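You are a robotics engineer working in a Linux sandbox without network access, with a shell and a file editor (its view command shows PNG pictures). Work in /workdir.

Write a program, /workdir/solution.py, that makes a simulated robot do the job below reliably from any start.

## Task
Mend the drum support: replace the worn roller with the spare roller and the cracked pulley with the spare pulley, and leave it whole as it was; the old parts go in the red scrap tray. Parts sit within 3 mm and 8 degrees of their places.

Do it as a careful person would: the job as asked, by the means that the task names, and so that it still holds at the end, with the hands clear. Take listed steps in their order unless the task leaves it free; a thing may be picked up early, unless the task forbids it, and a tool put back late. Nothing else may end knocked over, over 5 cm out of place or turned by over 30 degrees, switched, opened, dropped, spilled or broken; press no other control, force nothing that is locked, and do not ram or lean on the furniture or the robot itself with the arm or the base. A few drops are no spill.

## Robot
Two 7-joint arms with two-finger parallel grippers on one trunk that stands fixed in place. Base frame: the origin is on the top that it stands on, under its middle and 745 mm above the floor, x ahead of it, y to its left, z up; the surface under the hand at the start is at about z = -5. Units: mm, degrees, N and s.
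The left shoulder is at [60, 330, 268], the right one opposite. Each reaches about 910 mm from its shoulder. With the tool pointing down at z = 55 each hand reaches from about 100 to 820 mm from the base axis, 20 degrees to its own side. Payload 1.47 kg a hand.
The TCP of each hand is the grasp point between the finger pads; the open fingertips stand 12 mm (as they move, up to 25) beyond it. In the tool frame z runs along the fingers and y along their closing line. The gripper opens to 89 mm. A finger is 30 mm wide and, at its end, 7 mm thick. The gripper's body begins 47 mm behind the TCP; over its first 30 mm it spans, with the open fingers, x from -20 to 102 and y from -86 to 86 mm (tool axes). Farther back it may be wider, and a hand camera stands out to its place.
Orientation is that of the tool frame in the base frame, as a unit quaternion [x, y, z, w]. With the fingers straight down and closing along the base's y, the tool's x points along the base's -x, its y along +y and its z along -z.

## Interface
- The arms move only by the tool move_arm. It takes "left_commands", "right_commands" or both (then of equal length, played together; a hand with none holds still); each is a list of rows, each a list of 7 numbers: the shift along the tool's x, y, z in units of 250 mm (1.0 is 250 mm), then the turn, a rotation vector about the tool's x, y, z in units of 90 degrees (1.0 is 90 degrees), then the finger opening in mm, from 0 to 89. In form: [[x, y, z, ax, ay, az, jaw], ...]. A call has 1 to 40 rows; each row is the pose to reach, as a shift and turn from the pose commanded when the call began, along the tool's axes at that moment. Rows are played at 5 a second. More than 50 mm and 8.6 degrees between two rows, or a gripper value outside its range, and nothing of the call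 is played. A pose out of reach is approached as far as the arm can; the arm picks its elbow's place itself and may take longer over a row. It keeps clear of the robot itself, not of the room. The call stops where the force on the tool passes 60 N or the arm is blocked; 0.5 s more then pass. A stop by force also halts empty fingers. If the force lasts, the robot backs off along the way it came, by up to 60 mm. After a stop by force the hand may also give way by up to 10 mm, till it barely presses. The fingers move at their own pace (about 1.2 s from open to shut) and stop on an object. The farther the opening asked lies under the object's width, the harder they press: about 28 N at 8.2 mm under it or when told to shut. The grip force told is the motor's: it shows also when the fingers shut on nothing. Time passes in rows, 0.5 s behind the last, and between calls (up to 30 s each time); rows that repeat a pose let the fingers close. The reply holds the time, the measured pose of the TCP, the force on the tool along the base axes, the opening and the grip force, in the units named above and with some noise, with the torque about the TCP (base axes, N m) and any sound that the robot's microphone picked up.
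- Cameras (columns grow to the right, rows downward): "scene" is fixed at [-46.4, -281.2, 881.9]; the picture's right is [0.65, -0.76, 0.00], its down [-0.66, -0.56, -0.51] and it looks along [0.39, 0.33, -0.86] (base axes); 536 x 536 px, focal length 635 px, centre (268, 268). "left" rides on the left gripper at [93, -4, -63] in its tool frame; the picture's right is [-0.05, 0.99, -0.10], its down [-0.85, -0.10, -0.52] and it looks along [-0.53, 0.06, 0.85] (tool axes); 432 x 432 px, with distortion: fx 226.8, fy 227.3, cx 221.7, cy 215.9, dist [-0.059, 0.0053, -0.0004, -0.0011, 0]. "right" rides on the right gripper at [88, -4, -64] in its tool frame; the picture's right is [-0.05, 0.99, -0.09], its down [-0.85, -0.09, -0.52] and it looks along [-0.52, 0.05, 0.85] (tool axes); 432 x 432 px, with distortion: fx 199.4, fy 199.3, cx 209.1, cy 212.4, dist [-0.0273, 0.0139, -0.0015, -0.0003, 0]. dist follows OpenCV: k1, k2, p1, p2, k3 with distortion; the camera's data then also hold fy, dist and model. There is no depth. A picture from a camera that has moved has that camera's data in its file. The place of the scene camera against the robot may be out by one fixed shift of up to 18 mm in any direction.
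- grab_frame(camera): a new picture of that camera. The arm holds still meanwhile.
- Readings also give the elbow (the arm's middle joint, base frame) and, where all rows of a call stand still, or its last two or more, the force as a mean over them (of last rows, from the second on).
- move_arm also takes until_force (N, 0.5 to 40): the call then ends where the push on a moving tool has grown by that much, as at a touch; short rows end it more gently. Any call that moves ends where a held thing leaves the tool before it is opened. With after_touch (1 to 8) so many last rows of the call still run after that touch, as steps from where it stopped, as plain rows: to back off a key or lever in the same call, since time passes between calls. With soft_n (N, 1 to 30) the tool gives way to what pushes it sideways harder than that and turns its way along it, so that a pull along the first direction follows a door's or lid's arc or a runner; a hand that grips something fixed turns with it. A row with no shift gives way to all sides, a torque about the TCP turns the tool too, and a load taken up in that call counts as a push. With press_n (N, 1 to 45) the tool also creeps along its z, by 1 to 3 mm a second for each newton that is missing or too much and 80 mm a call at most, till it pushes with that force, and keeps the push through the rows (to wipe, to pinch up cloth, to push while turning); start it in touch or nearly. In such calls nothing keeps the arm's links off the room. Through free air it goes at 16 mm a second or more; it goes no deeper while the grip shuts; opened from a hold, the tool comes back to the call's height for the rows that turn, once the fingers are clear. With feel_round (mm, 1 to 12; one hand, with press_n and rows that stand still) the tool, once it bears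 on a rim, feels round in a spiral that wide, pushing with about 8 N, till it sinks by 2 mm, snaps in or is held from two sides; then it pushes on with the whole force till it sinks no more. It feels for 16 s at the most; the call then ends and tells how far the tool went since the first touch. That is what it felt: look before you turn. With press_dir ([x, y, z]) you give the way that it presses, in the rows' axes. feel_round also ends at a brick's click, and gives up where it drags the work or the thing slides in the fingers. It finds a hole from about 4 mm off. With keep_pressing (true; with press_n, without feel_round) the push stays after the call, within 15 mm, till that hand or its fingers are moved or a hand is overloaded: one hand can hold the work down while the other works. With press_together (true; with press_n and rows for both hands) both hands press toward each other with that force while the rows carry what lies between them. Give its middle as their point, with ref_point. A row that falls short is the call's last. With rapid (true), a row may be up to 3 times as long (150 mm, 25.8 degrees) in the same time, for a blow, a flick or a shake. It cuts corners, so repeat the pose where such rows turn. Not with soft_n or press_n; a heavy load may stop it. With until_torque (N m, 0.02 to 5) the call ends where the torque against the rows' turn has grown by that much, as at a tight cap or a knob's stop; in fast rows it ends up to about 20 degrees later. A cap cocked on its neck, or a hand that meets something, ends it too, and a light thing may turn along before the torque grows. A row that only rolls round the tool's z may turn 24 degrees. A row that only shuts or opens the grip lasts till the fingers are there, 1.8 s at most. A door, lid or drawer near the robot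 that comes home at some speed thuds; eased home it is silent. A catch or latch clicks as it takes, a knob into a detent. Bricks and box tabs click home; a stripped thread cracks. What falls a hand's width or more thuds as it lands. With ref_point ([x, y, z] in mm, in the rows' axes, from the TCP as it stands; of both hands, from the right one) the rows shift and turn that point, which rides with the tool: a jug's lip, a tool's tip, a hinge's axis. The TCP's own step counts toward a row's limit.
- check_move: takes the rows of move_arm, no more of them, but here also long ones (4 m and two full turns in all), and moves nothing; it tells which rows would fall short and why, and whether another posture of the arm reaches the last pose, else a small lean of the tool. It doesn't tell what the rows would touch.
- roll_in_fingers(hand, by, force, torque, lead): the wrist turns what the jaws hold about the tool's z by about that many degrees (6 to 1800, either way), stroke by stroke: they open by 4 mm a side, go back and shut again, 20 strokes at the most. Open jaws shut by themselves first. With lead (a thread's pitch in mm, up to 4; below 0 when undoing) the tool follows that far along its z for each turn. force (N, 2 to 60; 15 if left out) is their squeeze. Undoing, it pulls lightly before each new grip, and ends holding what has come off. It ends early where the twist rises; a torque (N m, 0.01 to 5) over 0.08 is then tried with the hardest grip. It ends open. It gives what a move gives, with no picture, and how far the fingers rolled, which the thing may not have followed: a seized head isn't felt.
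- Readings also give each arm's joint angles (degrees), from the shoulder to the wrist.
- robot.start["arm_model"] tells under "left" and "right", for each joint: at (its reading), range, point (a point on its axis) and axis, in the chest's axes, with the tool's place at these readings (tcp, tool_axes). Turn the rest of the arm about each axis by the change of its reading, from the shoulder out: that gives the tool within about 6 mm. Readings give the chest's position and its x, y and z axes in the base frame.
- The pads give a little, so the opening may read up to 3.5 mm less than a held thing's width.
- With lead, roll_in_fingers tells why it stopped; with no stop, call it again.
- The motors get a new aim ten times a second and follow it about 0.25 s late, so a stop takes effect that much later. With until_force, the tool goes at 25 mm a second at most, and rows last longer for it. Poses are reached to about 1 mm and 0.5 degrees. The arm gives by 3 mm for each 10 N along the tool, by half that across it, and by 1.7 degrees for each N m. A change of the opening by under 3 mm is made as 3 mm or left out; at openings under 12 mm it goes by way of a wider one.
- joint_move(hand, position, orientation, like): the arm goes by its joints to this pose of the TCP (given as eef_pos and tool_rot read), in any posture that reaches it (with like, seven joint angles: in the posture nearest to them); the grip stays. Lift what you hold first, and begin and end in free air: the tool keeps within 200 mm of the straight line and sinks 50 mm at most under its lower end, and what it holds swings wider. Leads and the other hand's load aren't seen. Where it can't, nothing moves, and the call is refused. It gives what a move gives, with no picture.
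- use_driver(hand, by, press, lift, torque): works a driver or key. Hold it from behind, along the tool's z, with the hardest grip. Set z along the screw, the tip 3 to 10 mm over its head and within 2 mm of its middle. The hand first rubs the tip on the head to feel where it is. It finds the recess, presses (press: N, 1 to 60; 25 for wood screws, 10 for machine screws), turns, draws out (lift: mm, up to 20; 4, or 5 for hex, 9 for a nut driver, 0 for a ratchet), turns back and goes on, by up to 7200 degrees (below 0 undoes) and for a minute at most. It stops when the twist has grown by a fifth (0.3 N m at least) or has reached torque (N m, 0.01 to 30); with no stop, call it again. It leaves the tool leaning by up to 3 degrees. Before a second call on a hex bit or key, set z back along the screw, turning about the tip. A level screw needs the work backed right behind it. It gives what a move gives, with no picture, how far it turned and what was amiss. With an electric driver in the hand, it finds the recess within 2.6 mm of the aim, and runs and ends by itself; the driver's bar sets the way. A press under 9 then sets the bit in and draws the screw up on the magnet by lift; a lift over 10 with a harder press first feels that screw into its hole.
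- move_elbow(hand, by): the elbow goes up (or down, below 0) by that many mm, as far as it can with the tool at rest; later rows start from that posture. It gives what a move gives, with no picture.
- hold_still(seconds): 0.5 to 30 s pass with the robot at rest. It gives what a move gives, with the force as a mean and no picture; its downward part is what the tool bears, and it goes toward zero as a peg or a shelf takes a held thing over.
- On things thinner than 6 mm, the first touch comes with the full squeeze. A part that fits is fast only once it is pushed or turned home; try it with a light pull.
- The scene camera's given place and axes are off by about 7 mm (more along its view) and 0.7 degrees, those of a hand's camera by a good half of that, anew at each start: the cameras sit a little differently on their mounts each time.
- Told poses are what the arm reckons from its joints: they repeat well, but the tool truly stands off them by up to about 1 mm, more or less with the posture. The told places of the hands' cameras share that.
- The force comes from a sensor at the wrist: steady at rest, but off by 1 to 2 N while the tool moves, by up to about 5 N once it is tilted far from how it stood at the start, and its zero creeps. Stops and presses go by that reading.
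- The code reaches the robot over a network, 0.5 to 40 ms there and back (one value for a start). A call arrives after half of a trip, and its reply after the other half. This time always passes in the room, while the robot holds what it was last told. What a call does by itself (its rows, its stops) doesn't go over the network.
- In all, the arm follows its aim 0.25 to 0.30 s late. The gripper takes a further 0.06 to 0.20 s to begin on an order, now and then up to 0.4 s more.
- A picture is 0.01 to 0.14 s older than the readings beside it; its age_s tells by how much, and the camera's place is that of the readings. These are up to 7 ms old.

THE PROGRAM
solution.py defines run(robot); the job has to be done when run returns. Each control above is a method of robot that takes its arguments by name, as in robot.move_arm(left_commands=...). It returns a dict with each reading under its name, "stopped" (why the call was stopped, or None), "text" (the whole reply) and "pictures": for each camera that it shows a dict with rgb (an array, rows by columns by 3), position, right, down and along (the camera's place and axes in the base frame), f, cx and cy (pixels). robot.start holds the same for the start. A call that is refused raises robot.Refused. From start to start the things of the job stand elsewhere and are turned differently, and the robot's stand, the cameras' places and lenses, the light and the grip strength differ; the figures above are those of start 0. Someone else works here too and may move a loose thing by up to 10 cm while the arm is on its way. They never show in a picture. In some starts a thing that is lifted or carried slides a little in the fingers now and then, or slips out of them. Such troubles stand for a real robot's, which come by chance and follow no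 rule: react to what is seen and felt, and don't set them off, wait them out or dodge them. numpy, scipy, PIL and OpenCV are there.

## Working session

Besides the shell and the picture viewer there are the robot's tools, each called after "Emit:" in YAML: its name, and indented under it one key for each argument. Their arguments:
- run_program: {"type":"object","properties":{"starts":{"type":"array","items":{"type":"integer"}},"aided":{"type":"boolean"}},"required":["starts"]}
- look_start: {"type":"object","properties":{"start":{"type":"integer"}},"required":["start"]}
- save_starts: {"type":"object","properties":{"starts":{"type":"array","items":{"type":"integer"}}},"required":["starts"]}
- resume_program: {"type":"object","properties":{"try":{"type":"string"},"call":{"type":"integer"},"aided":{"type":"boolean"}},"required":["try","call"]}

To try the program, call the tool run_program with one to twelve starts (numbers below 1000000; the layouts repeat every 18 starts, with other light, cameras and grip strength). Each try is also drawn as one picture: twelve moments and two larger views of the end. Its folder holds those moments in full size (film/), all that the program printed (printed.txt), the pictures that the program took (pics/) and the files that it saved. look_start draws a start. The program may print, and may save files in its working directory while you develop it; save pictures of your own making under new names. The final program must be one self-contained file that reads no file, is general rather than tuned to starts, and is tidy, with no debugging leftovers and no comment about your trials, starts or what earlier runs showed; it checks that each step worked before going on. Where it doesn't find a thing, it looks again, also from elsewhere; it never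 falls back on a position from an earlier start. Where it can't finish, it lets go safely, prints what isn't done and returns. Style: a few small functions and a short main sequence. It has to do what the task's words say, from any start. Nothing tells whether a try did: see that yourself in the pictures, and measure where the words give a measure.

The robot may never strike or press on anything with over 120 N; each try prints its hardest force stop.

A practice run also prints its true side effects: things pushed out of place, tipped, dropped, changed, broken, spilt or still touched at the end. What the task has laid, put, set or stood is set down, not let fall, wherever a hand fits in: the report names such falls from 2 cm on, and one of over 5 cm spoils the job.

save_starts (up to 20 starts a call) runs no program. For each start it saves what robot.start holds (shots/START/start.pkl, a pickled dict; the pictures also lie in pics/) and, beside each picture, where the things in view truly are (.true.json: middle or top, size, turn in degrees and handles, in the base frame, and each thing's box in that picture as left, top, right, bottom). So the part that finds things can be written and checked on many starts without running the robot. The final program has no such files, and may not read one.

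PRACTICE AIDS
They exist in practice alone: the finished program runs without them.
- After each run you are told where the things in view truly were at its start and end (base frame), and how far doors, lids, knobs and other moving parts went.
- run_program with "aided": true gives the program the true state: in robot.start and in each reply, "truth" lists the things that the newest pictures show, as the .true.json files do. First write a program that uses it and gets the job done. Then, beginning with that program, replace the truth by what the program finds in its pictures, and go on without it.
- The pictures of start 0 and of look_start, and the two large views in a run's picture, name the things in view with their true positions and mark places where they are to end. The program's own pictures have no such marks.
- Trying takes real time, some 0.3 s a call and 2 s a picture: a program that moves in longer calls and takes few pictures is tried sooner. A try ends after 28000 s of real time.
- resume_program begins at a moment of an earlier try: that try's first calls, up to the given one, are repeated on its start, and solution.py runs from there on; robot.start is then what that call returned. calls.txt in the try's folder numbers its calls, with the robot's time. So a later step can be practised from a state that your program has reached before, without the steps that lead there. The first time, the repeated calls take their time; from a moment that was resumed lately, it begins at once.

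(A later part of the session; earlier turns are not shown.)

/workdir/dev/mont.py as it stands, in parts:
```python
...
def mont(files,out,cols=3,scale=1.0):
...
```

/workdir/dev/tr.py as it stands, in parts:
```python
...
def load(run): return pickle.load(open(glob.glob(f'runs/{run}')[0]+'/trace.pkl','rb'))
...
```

Emit:
run_program:
  starts: [315,316,317,318,319,320,321,322,323]

```text
start 315: the program ran to its end; ended at 505 s after 367 calls; force stops 0; side effects: none; picture: runs/029_start315/film.png
truly, at the start (base frame, mm): spare roller middle [443.0, -208.0, 19.0], turned 69.0 degrees; support roller middle [391.0, -83.0, 39.0], turned -81.0 degrees; spare pulley middle [513.0, -316.0, 19.0], turned -148.0 degrees; thrust collar middle [362.0, 104.0, 55.0], turned -81.0 degrees; thrust collar middle [391.0, -83.0, 55.0], turned -81.0 degrees; retaining cap middle [362.0, 104.0, 70.0], turned -81.0 degrees; retaining cap middle [391.0, -83.0, 70.0], turned -81.0 degrees; retaining cap middle [376.0, 11.0, 60.0], turned -81.0 degrees; worn roller middle [362.0, 104.0, 39.0], turned -81.0 degrees; cracked pulley middle [376.0, 11.0, 39.0], turned -81.0 degrees; scrap top [331.0, 298.0, 12.0], turned 175.0 degrees; drum support middle [382.0, 12.0, 41.0], turned -81.0 degrees; red scrap tray middle [331.0, 298.0, 23.0], turned 175.0 degrees; roller kit board middle [380.0, 11.0, 10.0], turned -81.0 degrees; leaflet middle [659.0, 189.0, 132.0], turned -81.0 degrees
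truly, at the end (base frame, mm): spare roller middle [361.0, 104.0, 39.0], turned 120.0 degrees; support roller middle [391.0, -83.0, 39.0], turned -81.0 degrees; spare pulley middle [377.0, 11.0, 39.0], turned -98.0 degrees; thrust collar middle [362.0, 104.0, 55.0], turned -51.0 degrees; thrust collar middle [391.0, -83.0, 55.0], turned -81.0 degrees; retaining cap middle [362.0, 104.0, 70.0], turned -62.0 degrees; retaining cap middle [391.0, -83.0, 70.0], turned -81.0 degrees; retaining cap middle [376.0, 11.0, 60.0], turned -82.0 degrees; worn roller middle [368.0, 293.0, 22.0], turned 5.0 degrees; cracked pulley middle [293.0, 301.0, 22.0], turned 5.0 degrees; scrap top [331.0, 298.0, 12.0], turned 175.0 degrees; red scrap tray middle [331.0, 298.0, 23.0], turned 175.0 degrees; leaflet middle [659.0, 189.0, 132.0], turned -81.0 degrees; drum support middle [382.0, 12.0, 41.0], turned -81.0 degrees; roller kit board middle [380.0, 11.0, 10.0], turned -81.0 degrees; hose seal box middle [779.0, -469.0, 33.0], turned -62.0 degrees
Setback in the step 'fit the spare pulley': it was not between the fingers.
The drum support is mended.

start 316: the program ran to its end; ended at 478 s after 329 calls; force stops 0; side effects: none; picture: runs/029_start316/film.png
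truly, at the start (base frame, mm): spare roller middle [475.0, -269.0, 15.0], turned 177.0 degrees; support roller middle [410.0, -57.0, 36.0], turned -79.0 degrees; spare pulley middle [506.0, -197.0, 15.0], turned -25.0 degrees; thrust collar middle [373.0, 131.0, 52.0], turned -79.0 degrees; thrust collar middle [410.0, -57.0, 52.0], turned -79.0 degrees; retaining cap middle [373.0, 131.0, 67.0], turned -79.0 degrees; retaining cap middle [410.0, -57.0, 67.0], turned -79.0 degrees; retaining cap middle [392.0, 37.0, 57.0], turned -79.0 degrees; worn roller middle [373.0, 131.0, 36.0], turned -79.0 degrees; cracked pulley middle [392.0, 37.0, 36.0], turned -79.0 degrees; scrap top [359.0, 306.0, 8.0], turned 107.0 degrees; red scrap tray middle [359.0, 306.0, 18.0], turned 107.0 degrees; drum support middle [397.0, 38.0, 38.0], turned -79.0 degrees; leaflet middle [662.0, 114.0, 129.0], turned -78.0 degrees; roller kit board middle [384.0, 39.0, 6.0], turned -79.0 degrees
truly, at the end (base frame, mm): spare roller middle [373.0, 131.0, 36.0], turned -130.0 degrees; support roller middle [410.0, -57.0, 36.0], turned -79.0 degrees; spare pulley middle [392.0, 37.0, 36.0], turned 10.0 degrees; retaining cap middle [373.0, 131.0, 67.0], turned -79.0 degrees; retaining cap middle [410.0, -57.0, 67.0], turned -79.0 degrees; retaining cap middle [392.0, 37.0, 57.0], turned -59.0 degrees; worn roller middle [346.0, 340.0, 19.0], turned 27.0 degrees; cracked pulley middle [371.0, 269.0, 19.0], turned -63.0 degrees; scrap top [359.0, 306.0, 8.0], turned 107.0 degrees; red scrap tray middle [359.0, 306.0, 18.0], turned 107.0 degrees; drum support middle [398.0, 38.0, 38.0], turned -79.0 degrees; roller kit board middle [384.0, 39.0, 6.0], turned -79.0 degrees; leaflet middle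 [662.0, 114.0, 129.0], turned -78.0 degrees
The drum support is mended.

start 317: the program ran to its end; ended at 490 s after 361 calls; force stops 0; side effects: none; picture: runs/029_start317/film.png
truly, at the start (base frame, mm): spare roller middle [335.0, -210.0, 10.0], turned 112.0 degrees; support roller middle [299.0, -81.0, 30.0], turned -88.0 degrees; spare pulley middle [322.0, -379.0, 10.0], turned 32.0 degrees; thrust collar middle [299.0, -81.0, 46.0], turned -88.0 degrees; retaining cap middle [293.0, 104.0, 60.0], turned -88.0 degrees; retaining cap middle [299.0, -81.0, 60.0], turned -88.0 degrees; retaining cap middle [296.0, 11.0, 50.0], turned -88.0 degrees; worn roller middle [293.0, 104.0, 30.0], turned -88.0 degrees; cracked pulley middle [296.0, 11.0, 30.0], turned -88.0 degrees; scrap top [309.0, 280.0, 4.0], turned 92.0 degrees; leaflet middle [581.0, -23.0, 124.0], turned -91.0 degrees; red scrap tray middle [309.0, 280.0, 16.0], turned 92.0 degrees; drum support middle [301.0, 11.0, 32.0], turned -88.0 degrees; roller kit board middle [299.0, 11.0, 1.0], turned -88.0 degrees; hose seal box middle [650.0, -555.0, 23.0], turned -51.0 degrees
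truly, at the end (base frame, mm): spare roller middle [292.0, 104.0, 30.0], turned 90.0 degrees; support roller middle [299.0, -81.0, 30.0], turned -88.0 degrees; spare pulley middle [295.0, 11.0, 30.0], turned -166.0 degrees; thrust collar middle [299.0, -81.0, 46.0], turned -88.0 degrees; retaining cap middle [292.0, 104.0, 60.0], turned 145.0 degrees; retaining cap middle [299.0, -81.0, 60.0], turned -88.0 degrees; retaining cap middle [296.0, 11.0, 50.0], turned -88.0 degrees; worn roller middle [307.0, 321.0, 14.0], turned 12.0 degrees; cracked pulley middle [311.0, 242.0, 14.0], turned -78.0 degrees; scrap top [309.0, 280.0, 4.0], turned 92.0 degrees; red scrap tray middle [309.0, 280.0, 16.0], turned 92.0 degrees; drum support middle [301.0, 11.0, 32.0], turned -88.0 degrees; leaflet middle [581.0, -23.0, 124.0], turned -91.0 degrees; roller kit board middle [299.0, 11.0, 1.0], turned -88.0 degrees
Setback in the step 'put the roller's cap back': it was not between the fingers.
The drum support is mended.

start 318: the program ran to its end; ended at 494 s after 356 calls; force stops 0; side effects: none; picture: runs/029_start318/film.png
truly, at the start (base frame, mm): spare roller middle [288.0, -222.0, 19.0], turned -68.0 degrees; support roller middle [337.0, -81.0, 40.0], turned -92.0 degrees; spare pulley middle [321.0, -319.0, 19.0], turned 92.0 degrees; thrust collar middle [342.0, 109.0, 55.0], turned -92.0 degrees; thrust collar middle [337.0, -81.0, 55.0], turned -92.0 degrees; retaining cap middle [342.0, 109.0, 70.0], turned -92.0 degrees; retaining cap middle [337.0, -81.0, 70.0], turned -92.0 degrees; retaining cap middle [340.0, 14.0, 60.0], turned -92.0 degrees; worn roller middle [342.0, 109.0, 40.0], turned -92.0 degrees; cracked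 pulley middle [340.0, 14.0, 40.0], turned -92.0 degrees; scrap top [365.0, 303.0, 12.0], turned -11.0 degrees; leaflet middle [617.0, 82.0, 133.0], turned -90.0 degrees; drum support middle [345.0, 14.0, 42.0], turned -92.0 degrees; roller kit board middle [332.0, 15.0, 10.0], turned -92.0 degrees; red scrap tray middle [365.0, 303.0, 23.0], turned -11.0 degrees
truly, at the end (base frame, mm): spare roller middle [342.0, 108.0, 40.0], turned 28.0 degrees; support roller middle [337.0, -81.0, 40.0], turned -91.0 degrees; spare pulley middle [339.0, 14.0, 40.0], turned 118.0 degrees; thrust collar middle [342.0, 109.0, 55.0], turned -62.0 degrees; thrust collar middle [337.0, -81.0, 55.0], turned -91.0 degrees; retaining cap middle [342.0, 109.0, 70.0], turned -75.0 degrees; retaining cap middle [337.0, -81.0, 70.0], turned -91.0 degrees; retaining cap middle [340.0, 14.0, 60.0], turned -72.0 degrees; worn roller middle [326.0, 310.0, 23.0], turned -1.0 degrees; cracked pulley middle [402.0, 296.0, 23.0], turned -1.0 degrees; scrap top [365.0, 303.0, 12.0], turned -11.0 degrees; red scrap tray middle [365.0, 303.0, 23.0], turned -11.0 degrees; leaflet middle [617.0, 82.0, 133.0], turned -90.0 degrees; drum support middle [345.0, 14.0, 42.0], turned -91.0 degrees; roller kit board middle [332.0, 15.0, 10.0], turned -92.0 degrees; hose seal box middle [616.0, -577.0, 34.0], turned -147.0 degrees
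Setback in the step 'fit the spare roller': the fingers met something beside it and nudged it away.
The drum support is mended.

start 319: the program ran to its end; ended at 527 s after 353 calls; force stops 0; side effects: none; picture: runs/029_start319/film.png
truly, at the start (base frame, mm): spare roller middle [531.0, -394.0, 15.0], turned -2.0 degrees; support roller middle [395.0, -199.0, 36.0], turned -76.0 degrees; spare pulley middle [547.0, -314.0, 15.0], turned 12.0 degrees; thrust collar middle [395.0, -199.0, 51.0], turned -76.0 degrees; retaining cap middle [348.0, -19.0, 66.0], turned -76.0 degrees; retaining cap middle [395.0, -199.0, 66.0], turned -76.0 degrees; retaining cap middle [372.0, -109.0, 56.0], turned -76.0 degrees; worn roller middle [348.0, -19.0, 36.0], turned -76.0 degrees; cracked pulley middle [372.0, -109.0, 36.0], turned -76.0 degrees; scrap top [331.0, 167.0, 9.0], turned 101.0 degrees; leaflet middle [647.0, -6.0, 129.0], turned -77.0 degrees; red scrap tray middle [331.0, 167.0, 20.0], turned 101.0 degrees; drum support middle [377.0, -108.0, 38.0], turned -76.0 degrees; roller kit board middle [375.0, -108.0, 7.0], turned -76.0 degrees
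truly, at the end (base frame, mm): spare roller middle [348.0, -19.0, 36.0], turned 20.0 degrees; support roller middle [395.0, -199.0, 36.0], turned -76.0 degrees; spare pulley middle [372.0, -109.0, 36.0], turned 125.0 degrees; thrust collar middle [348.0, -19.0, 51.0], turned -64.0 degrees; thrust collar middle [395.0, -199.0, 51.0], turned -76.0 degrees; retaining cap middle [348.0, -19.0, 66.0], turned -56.0 degrees; retaining cap middle [395.0, -199.0, 66.0], turned -76.0 degrees; retaining cap middle [372.0, -109.0, 56.0], turned -76.0 degrees; worn roller middle [324.0, 204.0, 19.0], turned -70.0 degrees; cracked pulley middle [338.0, 134.0, 19.0], turned -69.0 degrees; scrap top [331.0, 167.0, 9.0], turned 101.0 degrees; red scrap tray middle [331.0, 167.0, 20.0], turned 101.0 degrees; drum support middle [377.0, -108.0, 38.0], turned -76.0 degrees; roller kit board middle [375.0, -108.0, 7.0], turned -76.0 degrees; leaflet middle [647.0, -6.0, 129.0], turned -77.0 degrees
Setback in the step 'fit the spare roller': the fingers met something beside it and nudged it away.
The drum support is mended.

start 320: the program ran to its end; ended at 505 s after 365 calls; force stops 0; side effects: none; picture: runs/029_start320/film.png
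truly, at the start (base frame, mm): spare roller middle [406.0, -284.0, 11.0], turned 106.0 degrees; support roller middle [345.0, -76.0, 33.0], turned -93.0 degrees; spare pulley middle [313.0, -218.0, 11.0], turned 100.0 degrees; thrust collar middle [345.0, -76.0, 49.0], turned -93.0 degrees; retaining cap middle [354.0, 123.0, 65.0], turned -93.0 degrees; retaining cap middle [345.0, -76.0, 65.0], turned -93.0 degrees; retaining cap middle [350.0, 23.0, 54.0], turned -93.0 degrees; worn roller middle [354.0, 123.0, 33.0], turned -93.0 degrees; cracked pulley middle [350.0, 23.0, 33.0], turned -93.0 degrees; scrap top [394.0, 290.0, 4.0], turned -90.0 degrees; drum support middle [356.0, 23.0, 34.0], turned -93.0 degrees; leaflet middle [642.0, -40.0, 123.0], turned -91.0 degrees; roller kit board middle [354.0, 23.0, 1.0], turned -93.0 degrees; red scrap tray middle [394.0, 290.0, 16.0], turned -90.0 degrees
truly, at the end (base frame, mm): spare roller middle [354.0, 123.0, 33.0], turned 149.0 degrees; support roller middle [345.0, -76.0, 33.0], turned -93.0 degrees; spare pulley middle [350.0, 24.0, 33.0], turned 85.0 degrees; retaining cap middle [354.0, 123.0, 65.0], turned -73.0 degrees; retaining cap middle [345.0, -76.0, 65.0], turned -93.0 degrees; retaining cap middle [350.0, 24.0, 54.0], turned -63.0 degrees; worn roller middle [394.0, 325.0, 15.0], turned 9.0 degrees; cracked pulley middle [394.0, 253.0, 15.0], turned 9.0 degrees; scrap top [394.0, 290.0, 4.0], turned -90.0 degrees; red scrap tray middle [394.0, 290.0, 16.0], turned -90.0 degrees; leaflet middle [642.0, -40.0, 123.0], turned -91.0 degrees; drum support middle [356.0, 23.0, 34.0], turned -93.0 degrees; roller kit board middle [354.0, 23.0, 1.0], turned -93.0 degrees; hose seal box middle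 [672.0, -529.0, 27.0], turned -130.0 degrees
Setback in the step 'fit the spare roller': the fingers met something beside it and nudged it away.
The drum support is mended.

start 321: the program ran to its end; ended at 482 s after 343 calls; force stops 0; side effects: none; picture: runs/029_start321/film.png
truly, at the start (base frame, mm): spare roller middle [347.0, -329.0, 16.0], turned -160.0 degrees; support roller middle [319.0, -60.0, 36.0], turned -89.0 degrees; spare pulley middle [295.0, -385.0, 11.0], turned -97.0 degrees; thrust collar middle [315.0, 128.0, 52.0], turned -89.0 degrees; thrust collar middle [319.0, -60.0, 52.0], turned -89.0 degrees; retaining cap middle [315.0, 128.0, 67.0], turned -89.0 degrees; retaining cap middle [319.0, -60.0, 67.0], turned -89.0 degrees; retaining cap middle [317.0, 34.0, 56.0], turned -89.0 degrees; worn roller middle [315.0, 128.0, 36.0], turned -89.0 degrees; cracked pulley middle [317.0, 34.0, 36.0], turned -89.0 degrees; scrap top [340.0, 307.0, 9.0], turned 91.0 degrees; drum support middle [323.0, 34.0, 38.0], turned -89.0 degrees; roller kit board middle [322.0, 42.0, 7.0], turned -88.0 degrees; leaflet middle [614.0, -2.0, 129.0], turned -89.0 degrees; red scrap tray middle [340.0, 307.0, 21.0], turned 91.0 degrees
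truly, at the end (base frame, mm): spare roller middle [315.0, 128.0, 36.0], turned -109.0 degrees; support roller middle [320.0, -60.0, 36.0], turned -89.0 degrees; spare pulley middle [318.0, 34.0, 36.0], turned 61.0 degrees; thrust collar middle [320.0, -60.0, 52.0], turned -89.0 degrees; retaining cap middle [315.0, 128.0, 67.0], turned -69.0 degrees; retaining cap middle [320.0, -60.0, 67.0], turned -89.0 degrees; retaining cap middle [317.0, 34.0, 56.0], turned -69.0 degrees; worn roller middle [342.0, 346.0, 20.0], turned 11.0 degrees; cracked pulley middle [343.0, 270.0, 20.0], turned 11.0 degrees; scrap top [340.0, 307.0, 9.0], turned 91.0 degrees; red scrap tray middle [340.0, 307.0, 21.0], turned 91.0 degrees; drum support middle [323.0, 34.0, 38.0], turned -89.0 degrees; roller kit board middle [322.0, 42.0, 7.0], turned -88.0 degrees; leaflet middle [614.0, -2.0, 129.0], turned -89.0 degrees
The drum support is mended.

start 322: the program ran to its end; ended at 541 s after 377 calls; force stops 0; side effects: none; picture: runs/029_start322/film.png
truly, at the start (base frame, mm): spare roller middle [518.0, -230.0, 13.0], turned -42.0 degrees; support roller middle [381.0, -83.0, 34.0], turned -79.0 degrees; spare pulley middle [421.0, -383.0, 13.0], turned 92.0 degrees; thrust collar middle [345.0, 107.0, 50.0], turned -79.0 degrees; thrust collar middle [381.0, -83.0, 50.0], turned -79.0 degrees; retaining cap middle [345.0, 107.0, 66.0], turned -79.0 degrees; retaining cap middle [381.0, -83.0, 66.0], turned -79.0 degrees; retaining cap middle [363.0, 12.0, 55.0], turned -79.0 degrees; worn roller middle [345.0, 107.0, 34.0], turned -79.0 degrees; cracked pulley middle [363.0, 12.0, 34.0], turned -79.0 degrees; scrap top [375.0, 288.0, 6.0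], turned 99.0 degrees; drum support middle [369.0, 13.0, 36.0], turned -79.0 degrees; roller kit board middle [389.0, 17.0, 4.0], turned -80.0 degrees; red scrap tray middle [375.0, 288.0, 16.0], turned 99.0 degrees; leaflet middle [679.0, 108.0, 126.0], turned -78.0 degrees
truly, at the end (base frame, mm): spare roller middle [345.0, 107.0, 34.0], turned -34.0 degrees; support roller middle [381.0, -83.0, 34.0], turned -79.0 degrees; spare pulley middle [363.0, 12.0, 34.0], turned -128.0 degrees; thrust collar middle [381.0, -83.0, 50.0], turned -79.0 degrees; retaining cap middle [345.0, 107.0, 66.0], turned -54.0 degrees; retaining cap middle [381.0, -83.0, 66.0], turned -79.0 degrees; retaining cap middle [363.0, 12.0, 55.0], turned -98.0 degrees; worn roller middle [368.0, 327.0, 17.0], turned 20.0 degrees; cracked pulley middle [382.0, 247.0, 17.0], turned -70.0 degrees; scrap top [375.0, 288.0, 6.0], turned 99.0 degrees; red scrap tray middle [375.0, 288.0, 16.0], turned 99.0 degrees; drum support middle [369.0, 13.0, 36.0], turned -79.0 degrees; roller kit board middle [389.0, 17.0, 4.0], turned -80.0 degrees; leaflet middle [679.0, 108.0, 126.0], turned -78.0 degrees
Setback in the step 'fit the spare pulley': it slipped out of the fingers.
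The drum support is mended.

start 323: the program ran to its end; ended at 479 s after 335 calls; force stops 0; side effects: none; picture: runs/029_start323/film.png
truly, at the start (base frame, mm): spare roller middle [447.0, -233.0, 16.0], turned 100.0 degrees; support roller middle [373.0, -91.0, 37.0], turned -80.0 degrees; spare pulley middle [366.0, -368.0, 16.0], turned 160.0 degrees; thrust collar middle [338.0, 99.0, 53.0], turned -80.0 degrees; thrust collar middle [373.0, -91.0, 53.0], turned -80.0 degrees; retaining cap middle [338.0, 99.0, 69.0], turned -80.0 degrees; retaining cap middle [373.0, -91.0, 69.0], turned -80.0 degrees; retaining cap middle [355.0, 4.0, 58.0], turned -80.0 degrees; worn roller middle [338.0, 99.0, 37.0], turned -80.0 degrees; cracked pulley middle [355.0, 4.0, 37.0], turned -80.0 degrees; scrap top [328.0, 315.0, 9.0], turned 98.0 degrees; drum support middle [361.0, 5.0, 39.0], turned -80.0 degrees; roller kit board middle [346.0, 16.0, 7.0], turned -85.0 degrees; red scrap tray middle [328.0, 315.0, 20.0], turned 98.0 degrees; leaflet middle [649.0, 29.0, 129.0], turned -84.0 degrees
truly, at the end (base frame, mm): spare roller middle [337.0, 99.0, 37.0], turned 107.0 degrees; support roller middle [373.0, -91.0, 37.0], turned -80.0 degrees; spare pulley middle [355.0, 3.0, 37.0], turned -142.0 degrees; thrust collar middle [337.0, 99.0, 53.0], turned -78.0 degrees; retaining cap middle [338.0, 99.0, 69.0], turned -79.0 degrees; retaining cap middle [373.0, -91.0, 69.0], turned -80.0 degrees; retaining cap middle [355.0, 4.0, 58.0], turned -79.0 degrees; worn roller middle [323.0, 353.0, 20.0], turned 17.0 degrees; cracked pulley middle [331.0, 275.0, 20.0], turned 17.0 degrees; scrap top [328.0, 315.0, 9.0], turned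 98.0 degrees; red scrap tray middle [328.0, 315.0, 20.0], turned 98.0 degrees; drum support middle [361.0, 5.0, 39.0], turned -80.0 degrees; roller kit board middle [346.0, 16.0, 7.0], turned -85.0 degrees; hose seal box middle [731.0, -466.0, 33.0], turned -21.0 degrees; leaflet middle [649.0, 29.0, 129.0], turned -84.0 degrees
The drum support is mended.
```

```bash
cd /workdir; tail -32 runs/028_start309/calls.txt | cut -c1-170; cat dev/mont.py
```

```text
312 430.3 s move_arm
313 434.3 s move_arm
314 435.9 s move_arm
315 435.9 s grab_frame
316 438.5 s move_arm
317 440.1 s move_arm
318 441.6 s move_arm
319 441.6 s grab_frame
320 442.8 s move_arm
321 445.0 s move_arm
322 446.2 s move_arm
323 447.5 s move_arm
324 448.9 s move_arm
325 448.9 s grab_frame
326 450.3 s move_arm
327 452.5 s move_arm
328 455.1 s move_arm
329 457.1 s move_arm
330 459.1 s move_arm
331 462.6 s move_arm
332 463.8 s move_arm
333 465.1 s move_arm
334 467.3 s joint_move
335 468.2 s move_arm
336 468.3 s grab_frame
337 470.8 s move_arm
338 470.8 s grab_frame
339 472.4 s move_arm
340 472.4 s grab_frame
341 474.5 s move_arm
342 474.6 s grab_frame
343 475.6 s joint_move
import sys
from PIL import Image, ImageDraw
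def mont(files,out,cols=3,scale=1.0):
    ims=[Image.open(f).convert('RGB') if isinstance(f,str) else Image.fromarray(f) for f in files]
    w=int(max(i.width for i in ims)*scale);h=int(max(i.height for i in ims)*scale)
    M=Image.new('RGB',(w*cols,h*((len(ims)+cols-1)//cols)))
    for k,i in enumerate(ims):
        i=i.resize((int(i.width*scale),int(i.height*scale)),Image.BICUBIC)
        if isinstance(files[k],str): ImageDraw.Draw(i).text((2,2),files[k][-28:],fill=(255,255,0))
        M.paste(i,(w*(k%cols),h*(k//cols)))
    M.save(out)
if __name__=='__main__':
    mont(sys.argv[4:],sys.argv[1],int(sys.argv[2]),float(sys.argv[3]))
```

```bash
cd /workdir; python3 - <<'E'
import glob,sys
sys.path.insert(0,'dev')
from mont import mont
fs=[]
for d in sorted(glob.glob('runs/02[89]_*')):
    p=sorted(glob.glob(d+'/pics/*_left.png'))
    n=[int(f.split('/')[-1][:3]) for f in p]
    k=len(p)-1
    while n[k]-n[k-1]<=4:k-=1
    fs.append(p[k-2])
mont(fs[:9],'tmp/a.png',3,1);mont(fs[9:],'tmp/b.png',3,1)
E
```

```text
(no output)
```

View /workdir/tmp/a.png

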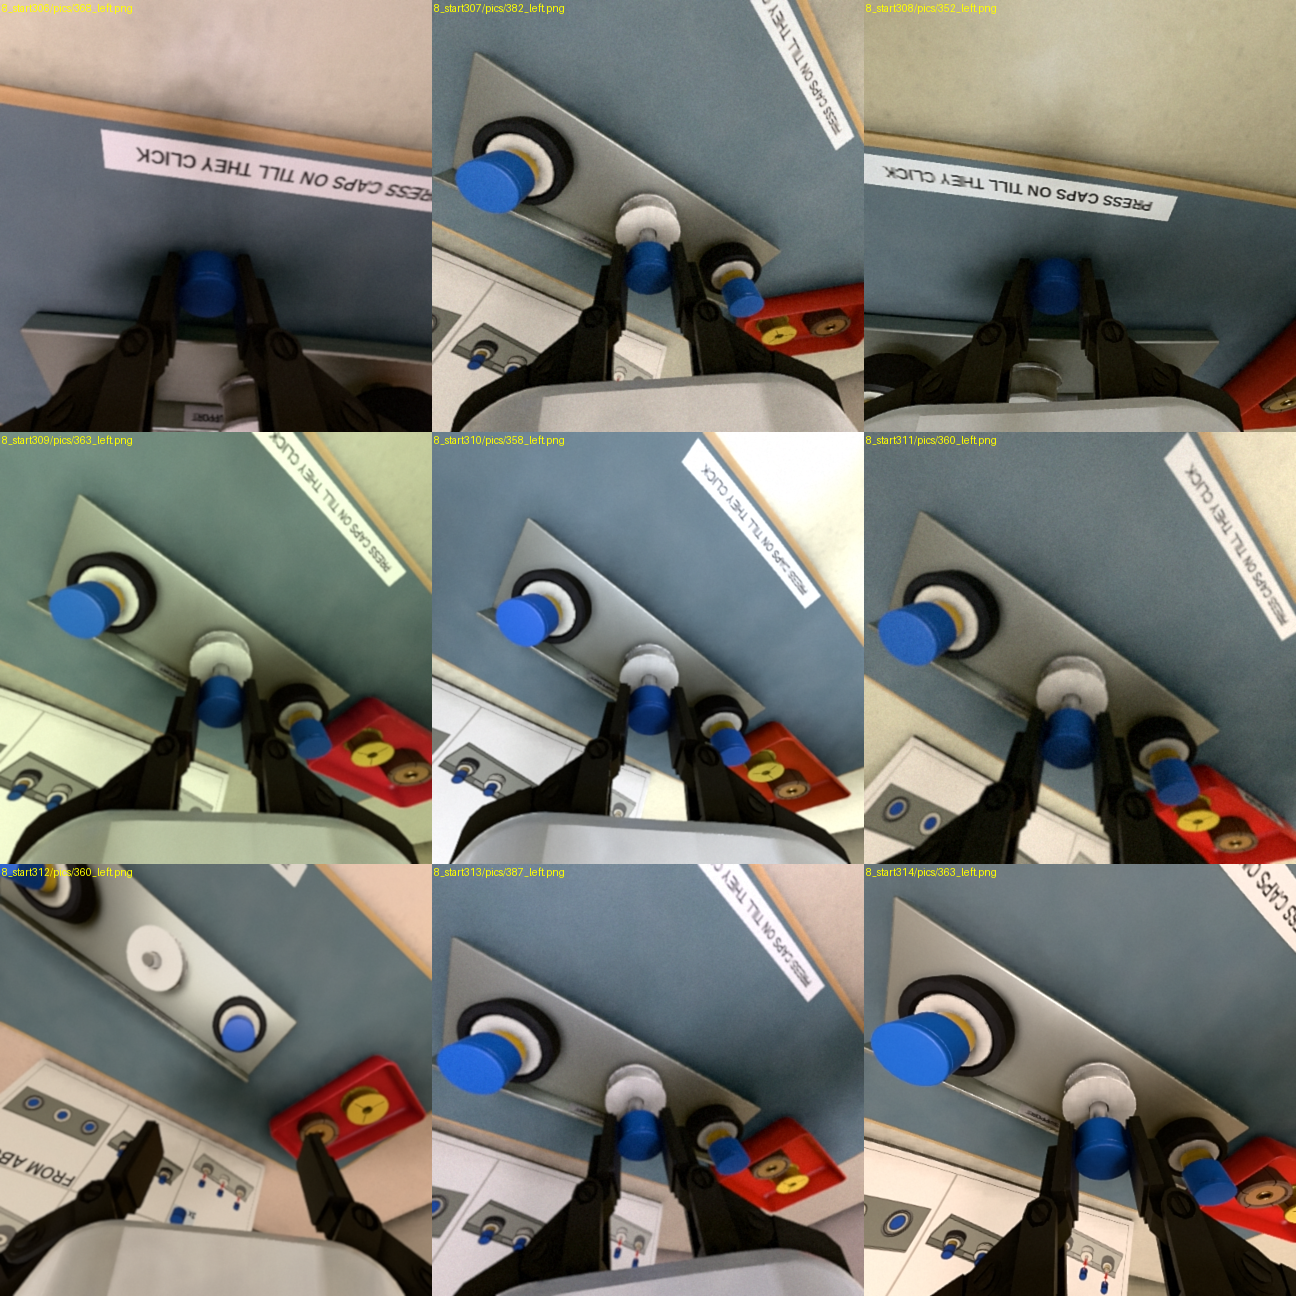

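View /workdir/tmp/b.png

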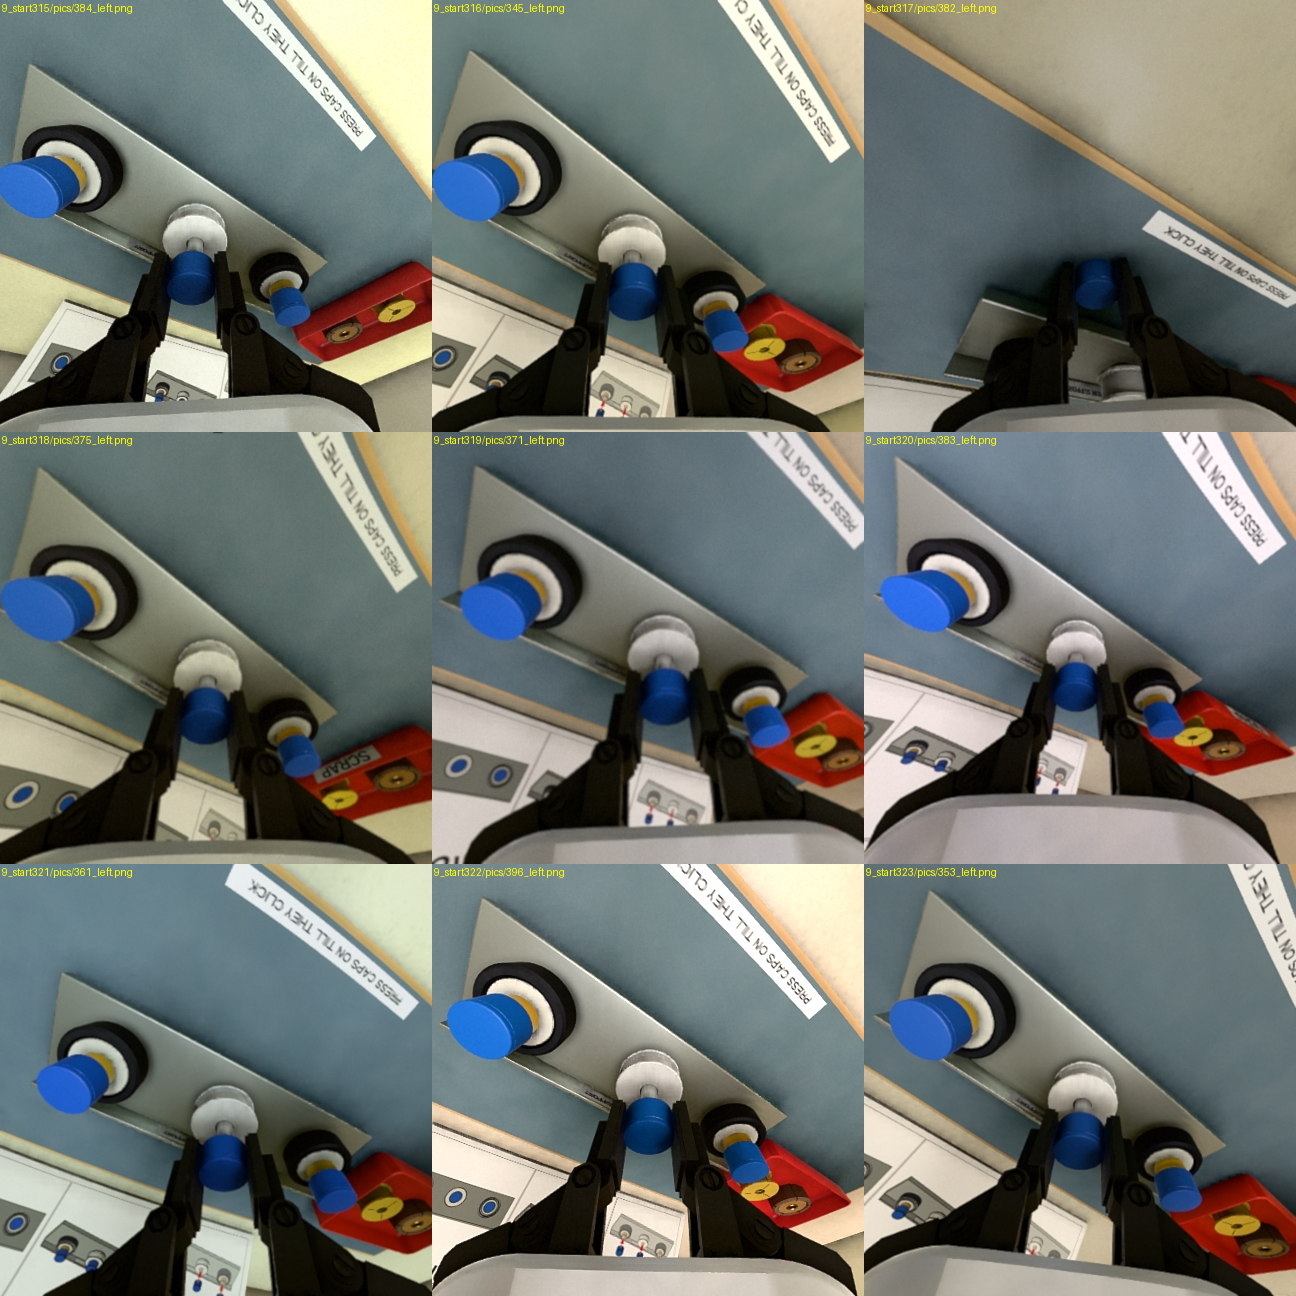

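```bash
cd /workdir && python3 - <<'E'
import glob,sys
sys.path.insert(0,'dev')
from mont import mont
def after(run,n,k=1):
    p=sorted(glob.glob(f'runs/02[89]_start{run}/pics/*_left.png'))
    i=[int(f.split('/')[-1][:3]) for f in p].index(n)
    return p[i+k]
mont([after(306,368),after(308,352),after(317,382),after(312,360,5),after(309,363),after(312,360,4)],'tmp/a.png',3,1)
import json,numpy as np
for r in (307,318,319,320,313,315,322):
    out=[]
    for f in sorted(glob.glob(f'runs/02[89]_start{r}/pics/*.json')):
        n=f.split('/')[-1][:-5]
        j=json.load(open(f))
        if (135<int(n[:3])<200 and r in(307,318,319,320)) or (225<int(n[:3])<290 and r in (313,315,322)):
            out.append(f"{n[:5]}:{j['position'][2]:.0f}")
    print(r,' '.join(out))
E
```

```text
307 136_l:111 149_l:224 151_l:332 155_l:209 159_r:323 161_r:212 165_r:176 176_l:209 180_r:222 183_r:212 188_r:176 193_r:90 199_r:164
318 136_l:185 141_l:118 154_l:232 156_l:339 160_l:217 164_r:328 166_r:218 172_r:182 183_l:217 187_r:228 192_r:181 196_r:95
319 138_l:110 148_l:223 150_l:332 154_l:208 158_r:323 161_r:214 166_r:176 177_l:208 182_r:223 185_r:213 189_r:177 194_r:90
320 136_l:208 139_l:176 144_l:108 157_l:222 159_l:329 162_l:208 167_r:325 170_r:214 173_r:180 185_l:208 189_r:225 191_r:214 197_r:180
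313 228_l:208 231_l:175 235_l:110 247_l:222 250_l:329 253_l:207 257_r:323 260_r:214 264_r:144 275_l:207 280_r:223 282_r:214 286_r:164
315 226_l:181 230_l:115 243_l:227 245_l:335 248_l:212 252_r:333 255_r:223 261_r:186 272_l:213 276_r:232 279_r:222 282_r:186 287_r:100
322 228_l:332 231_l:210 234_l:179 238_l:112 248_l:225 251_l:332 254_l:210 258_r:322 261_r:212 267_r:177 271_r:89 277_l:210 283_r:222 287_r:177
```

View /workdir/tmp/a.png

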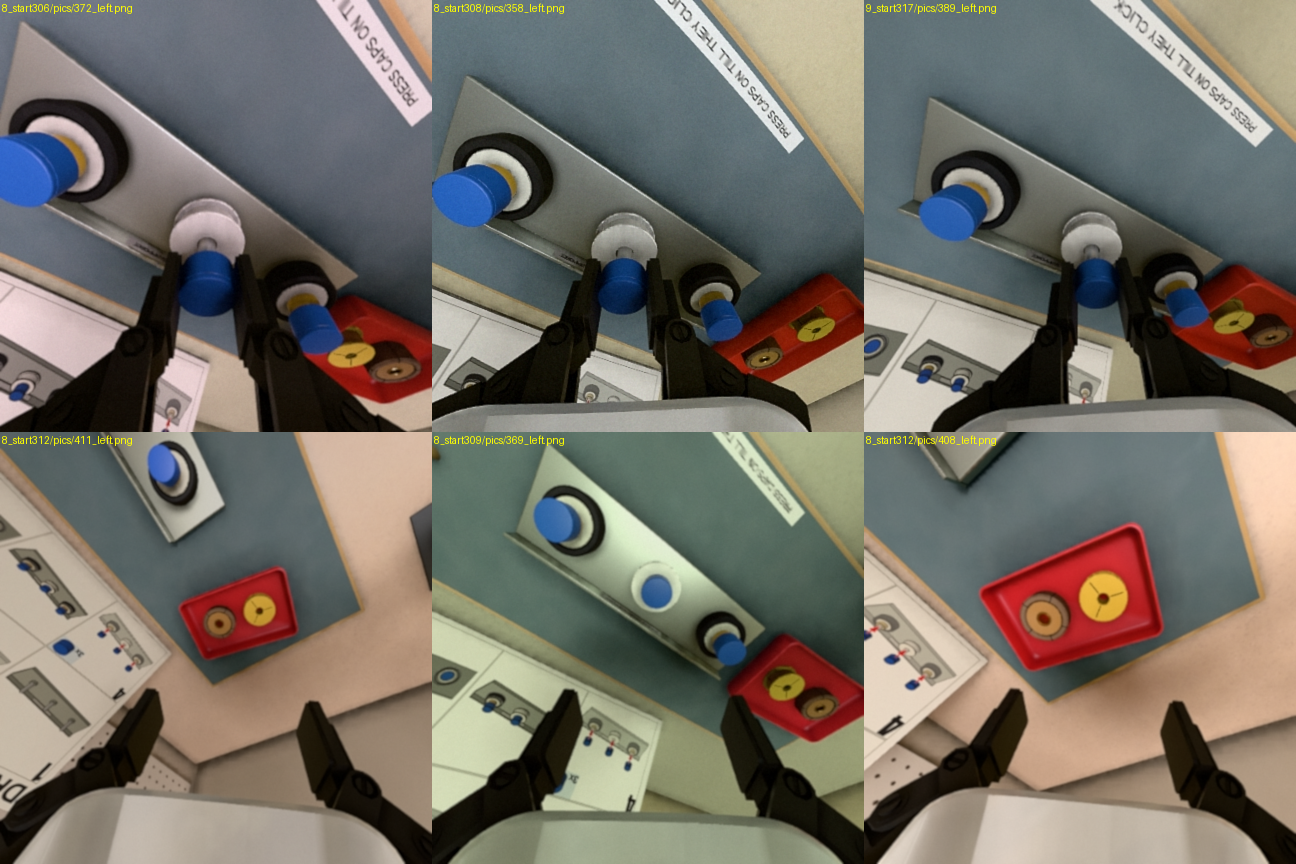

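```bash
cd /workdir && python3 - <<'E'
import glob,sys
sys.path.insert(0,'dev')
from mont import mont
g=lambda r,n:glob.glob(f'runs/02[89]_start{r}/pics/{n}_right.png')[0]
mont([g(r,n) for r,ns in ((307,(161,165,180,188)),(318,(166,172,187,192)),(319,(161,166,182,189)),(320,(170,173,189,197)),(313,(260,264,280,286)),(315,(255,261,276,282))) for n in ns],'tmp/a.png',4,0.7)
E
```

```text
(no output)
```

View /workdir/tmp/a.png

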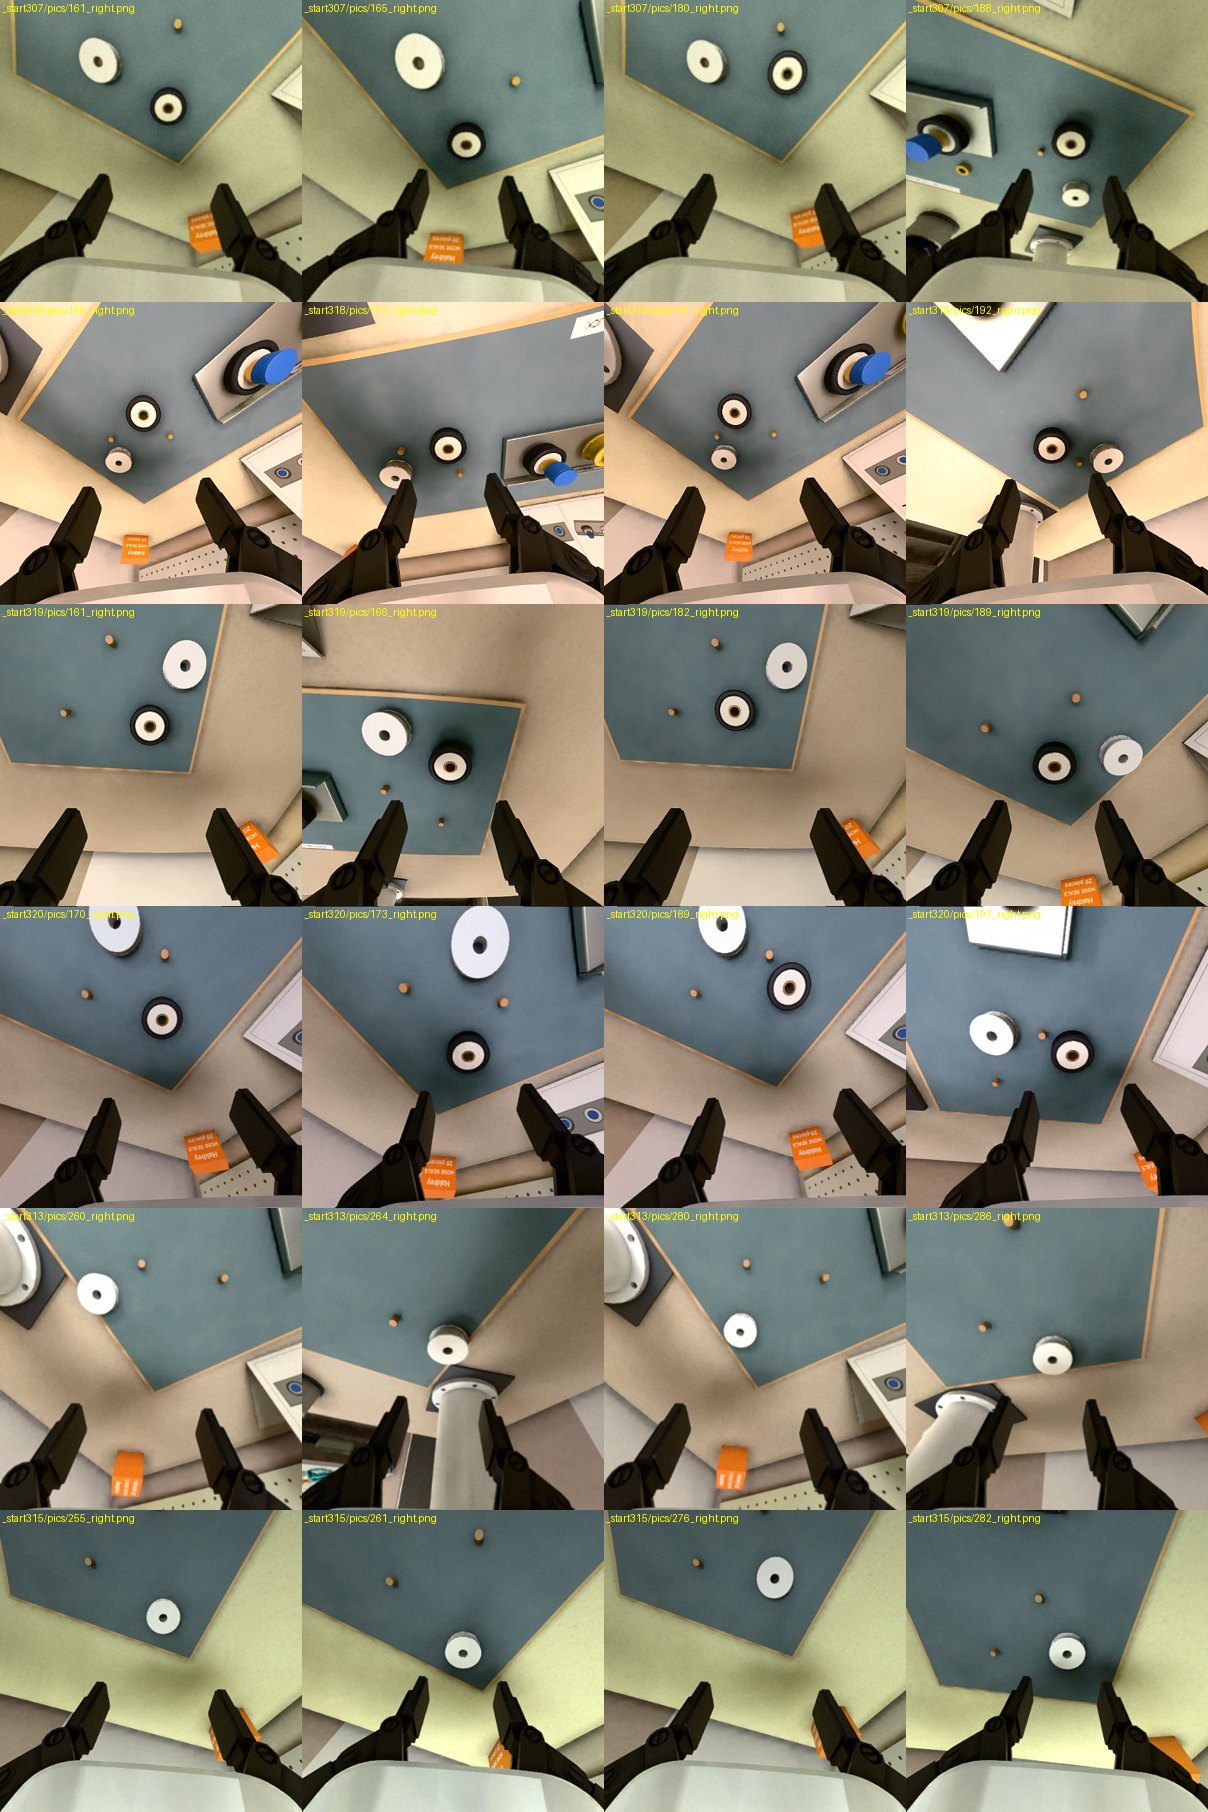

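```bash
cd /workdir && cmp solution.py runs/029_start323/solution.py && cmp solution.py dev/main.py && echo "final file = tested file"; cat runs/02[89]_*/printed.txt | sed 's/.*: //' | sort | uniq -c
```

```text
final file = tested file
     18 The drum support is mended.
      1 it slipped out of the fingers.
      5 it was not between the fingers.
      4 the fingers met something beside it and nudged it away.
```

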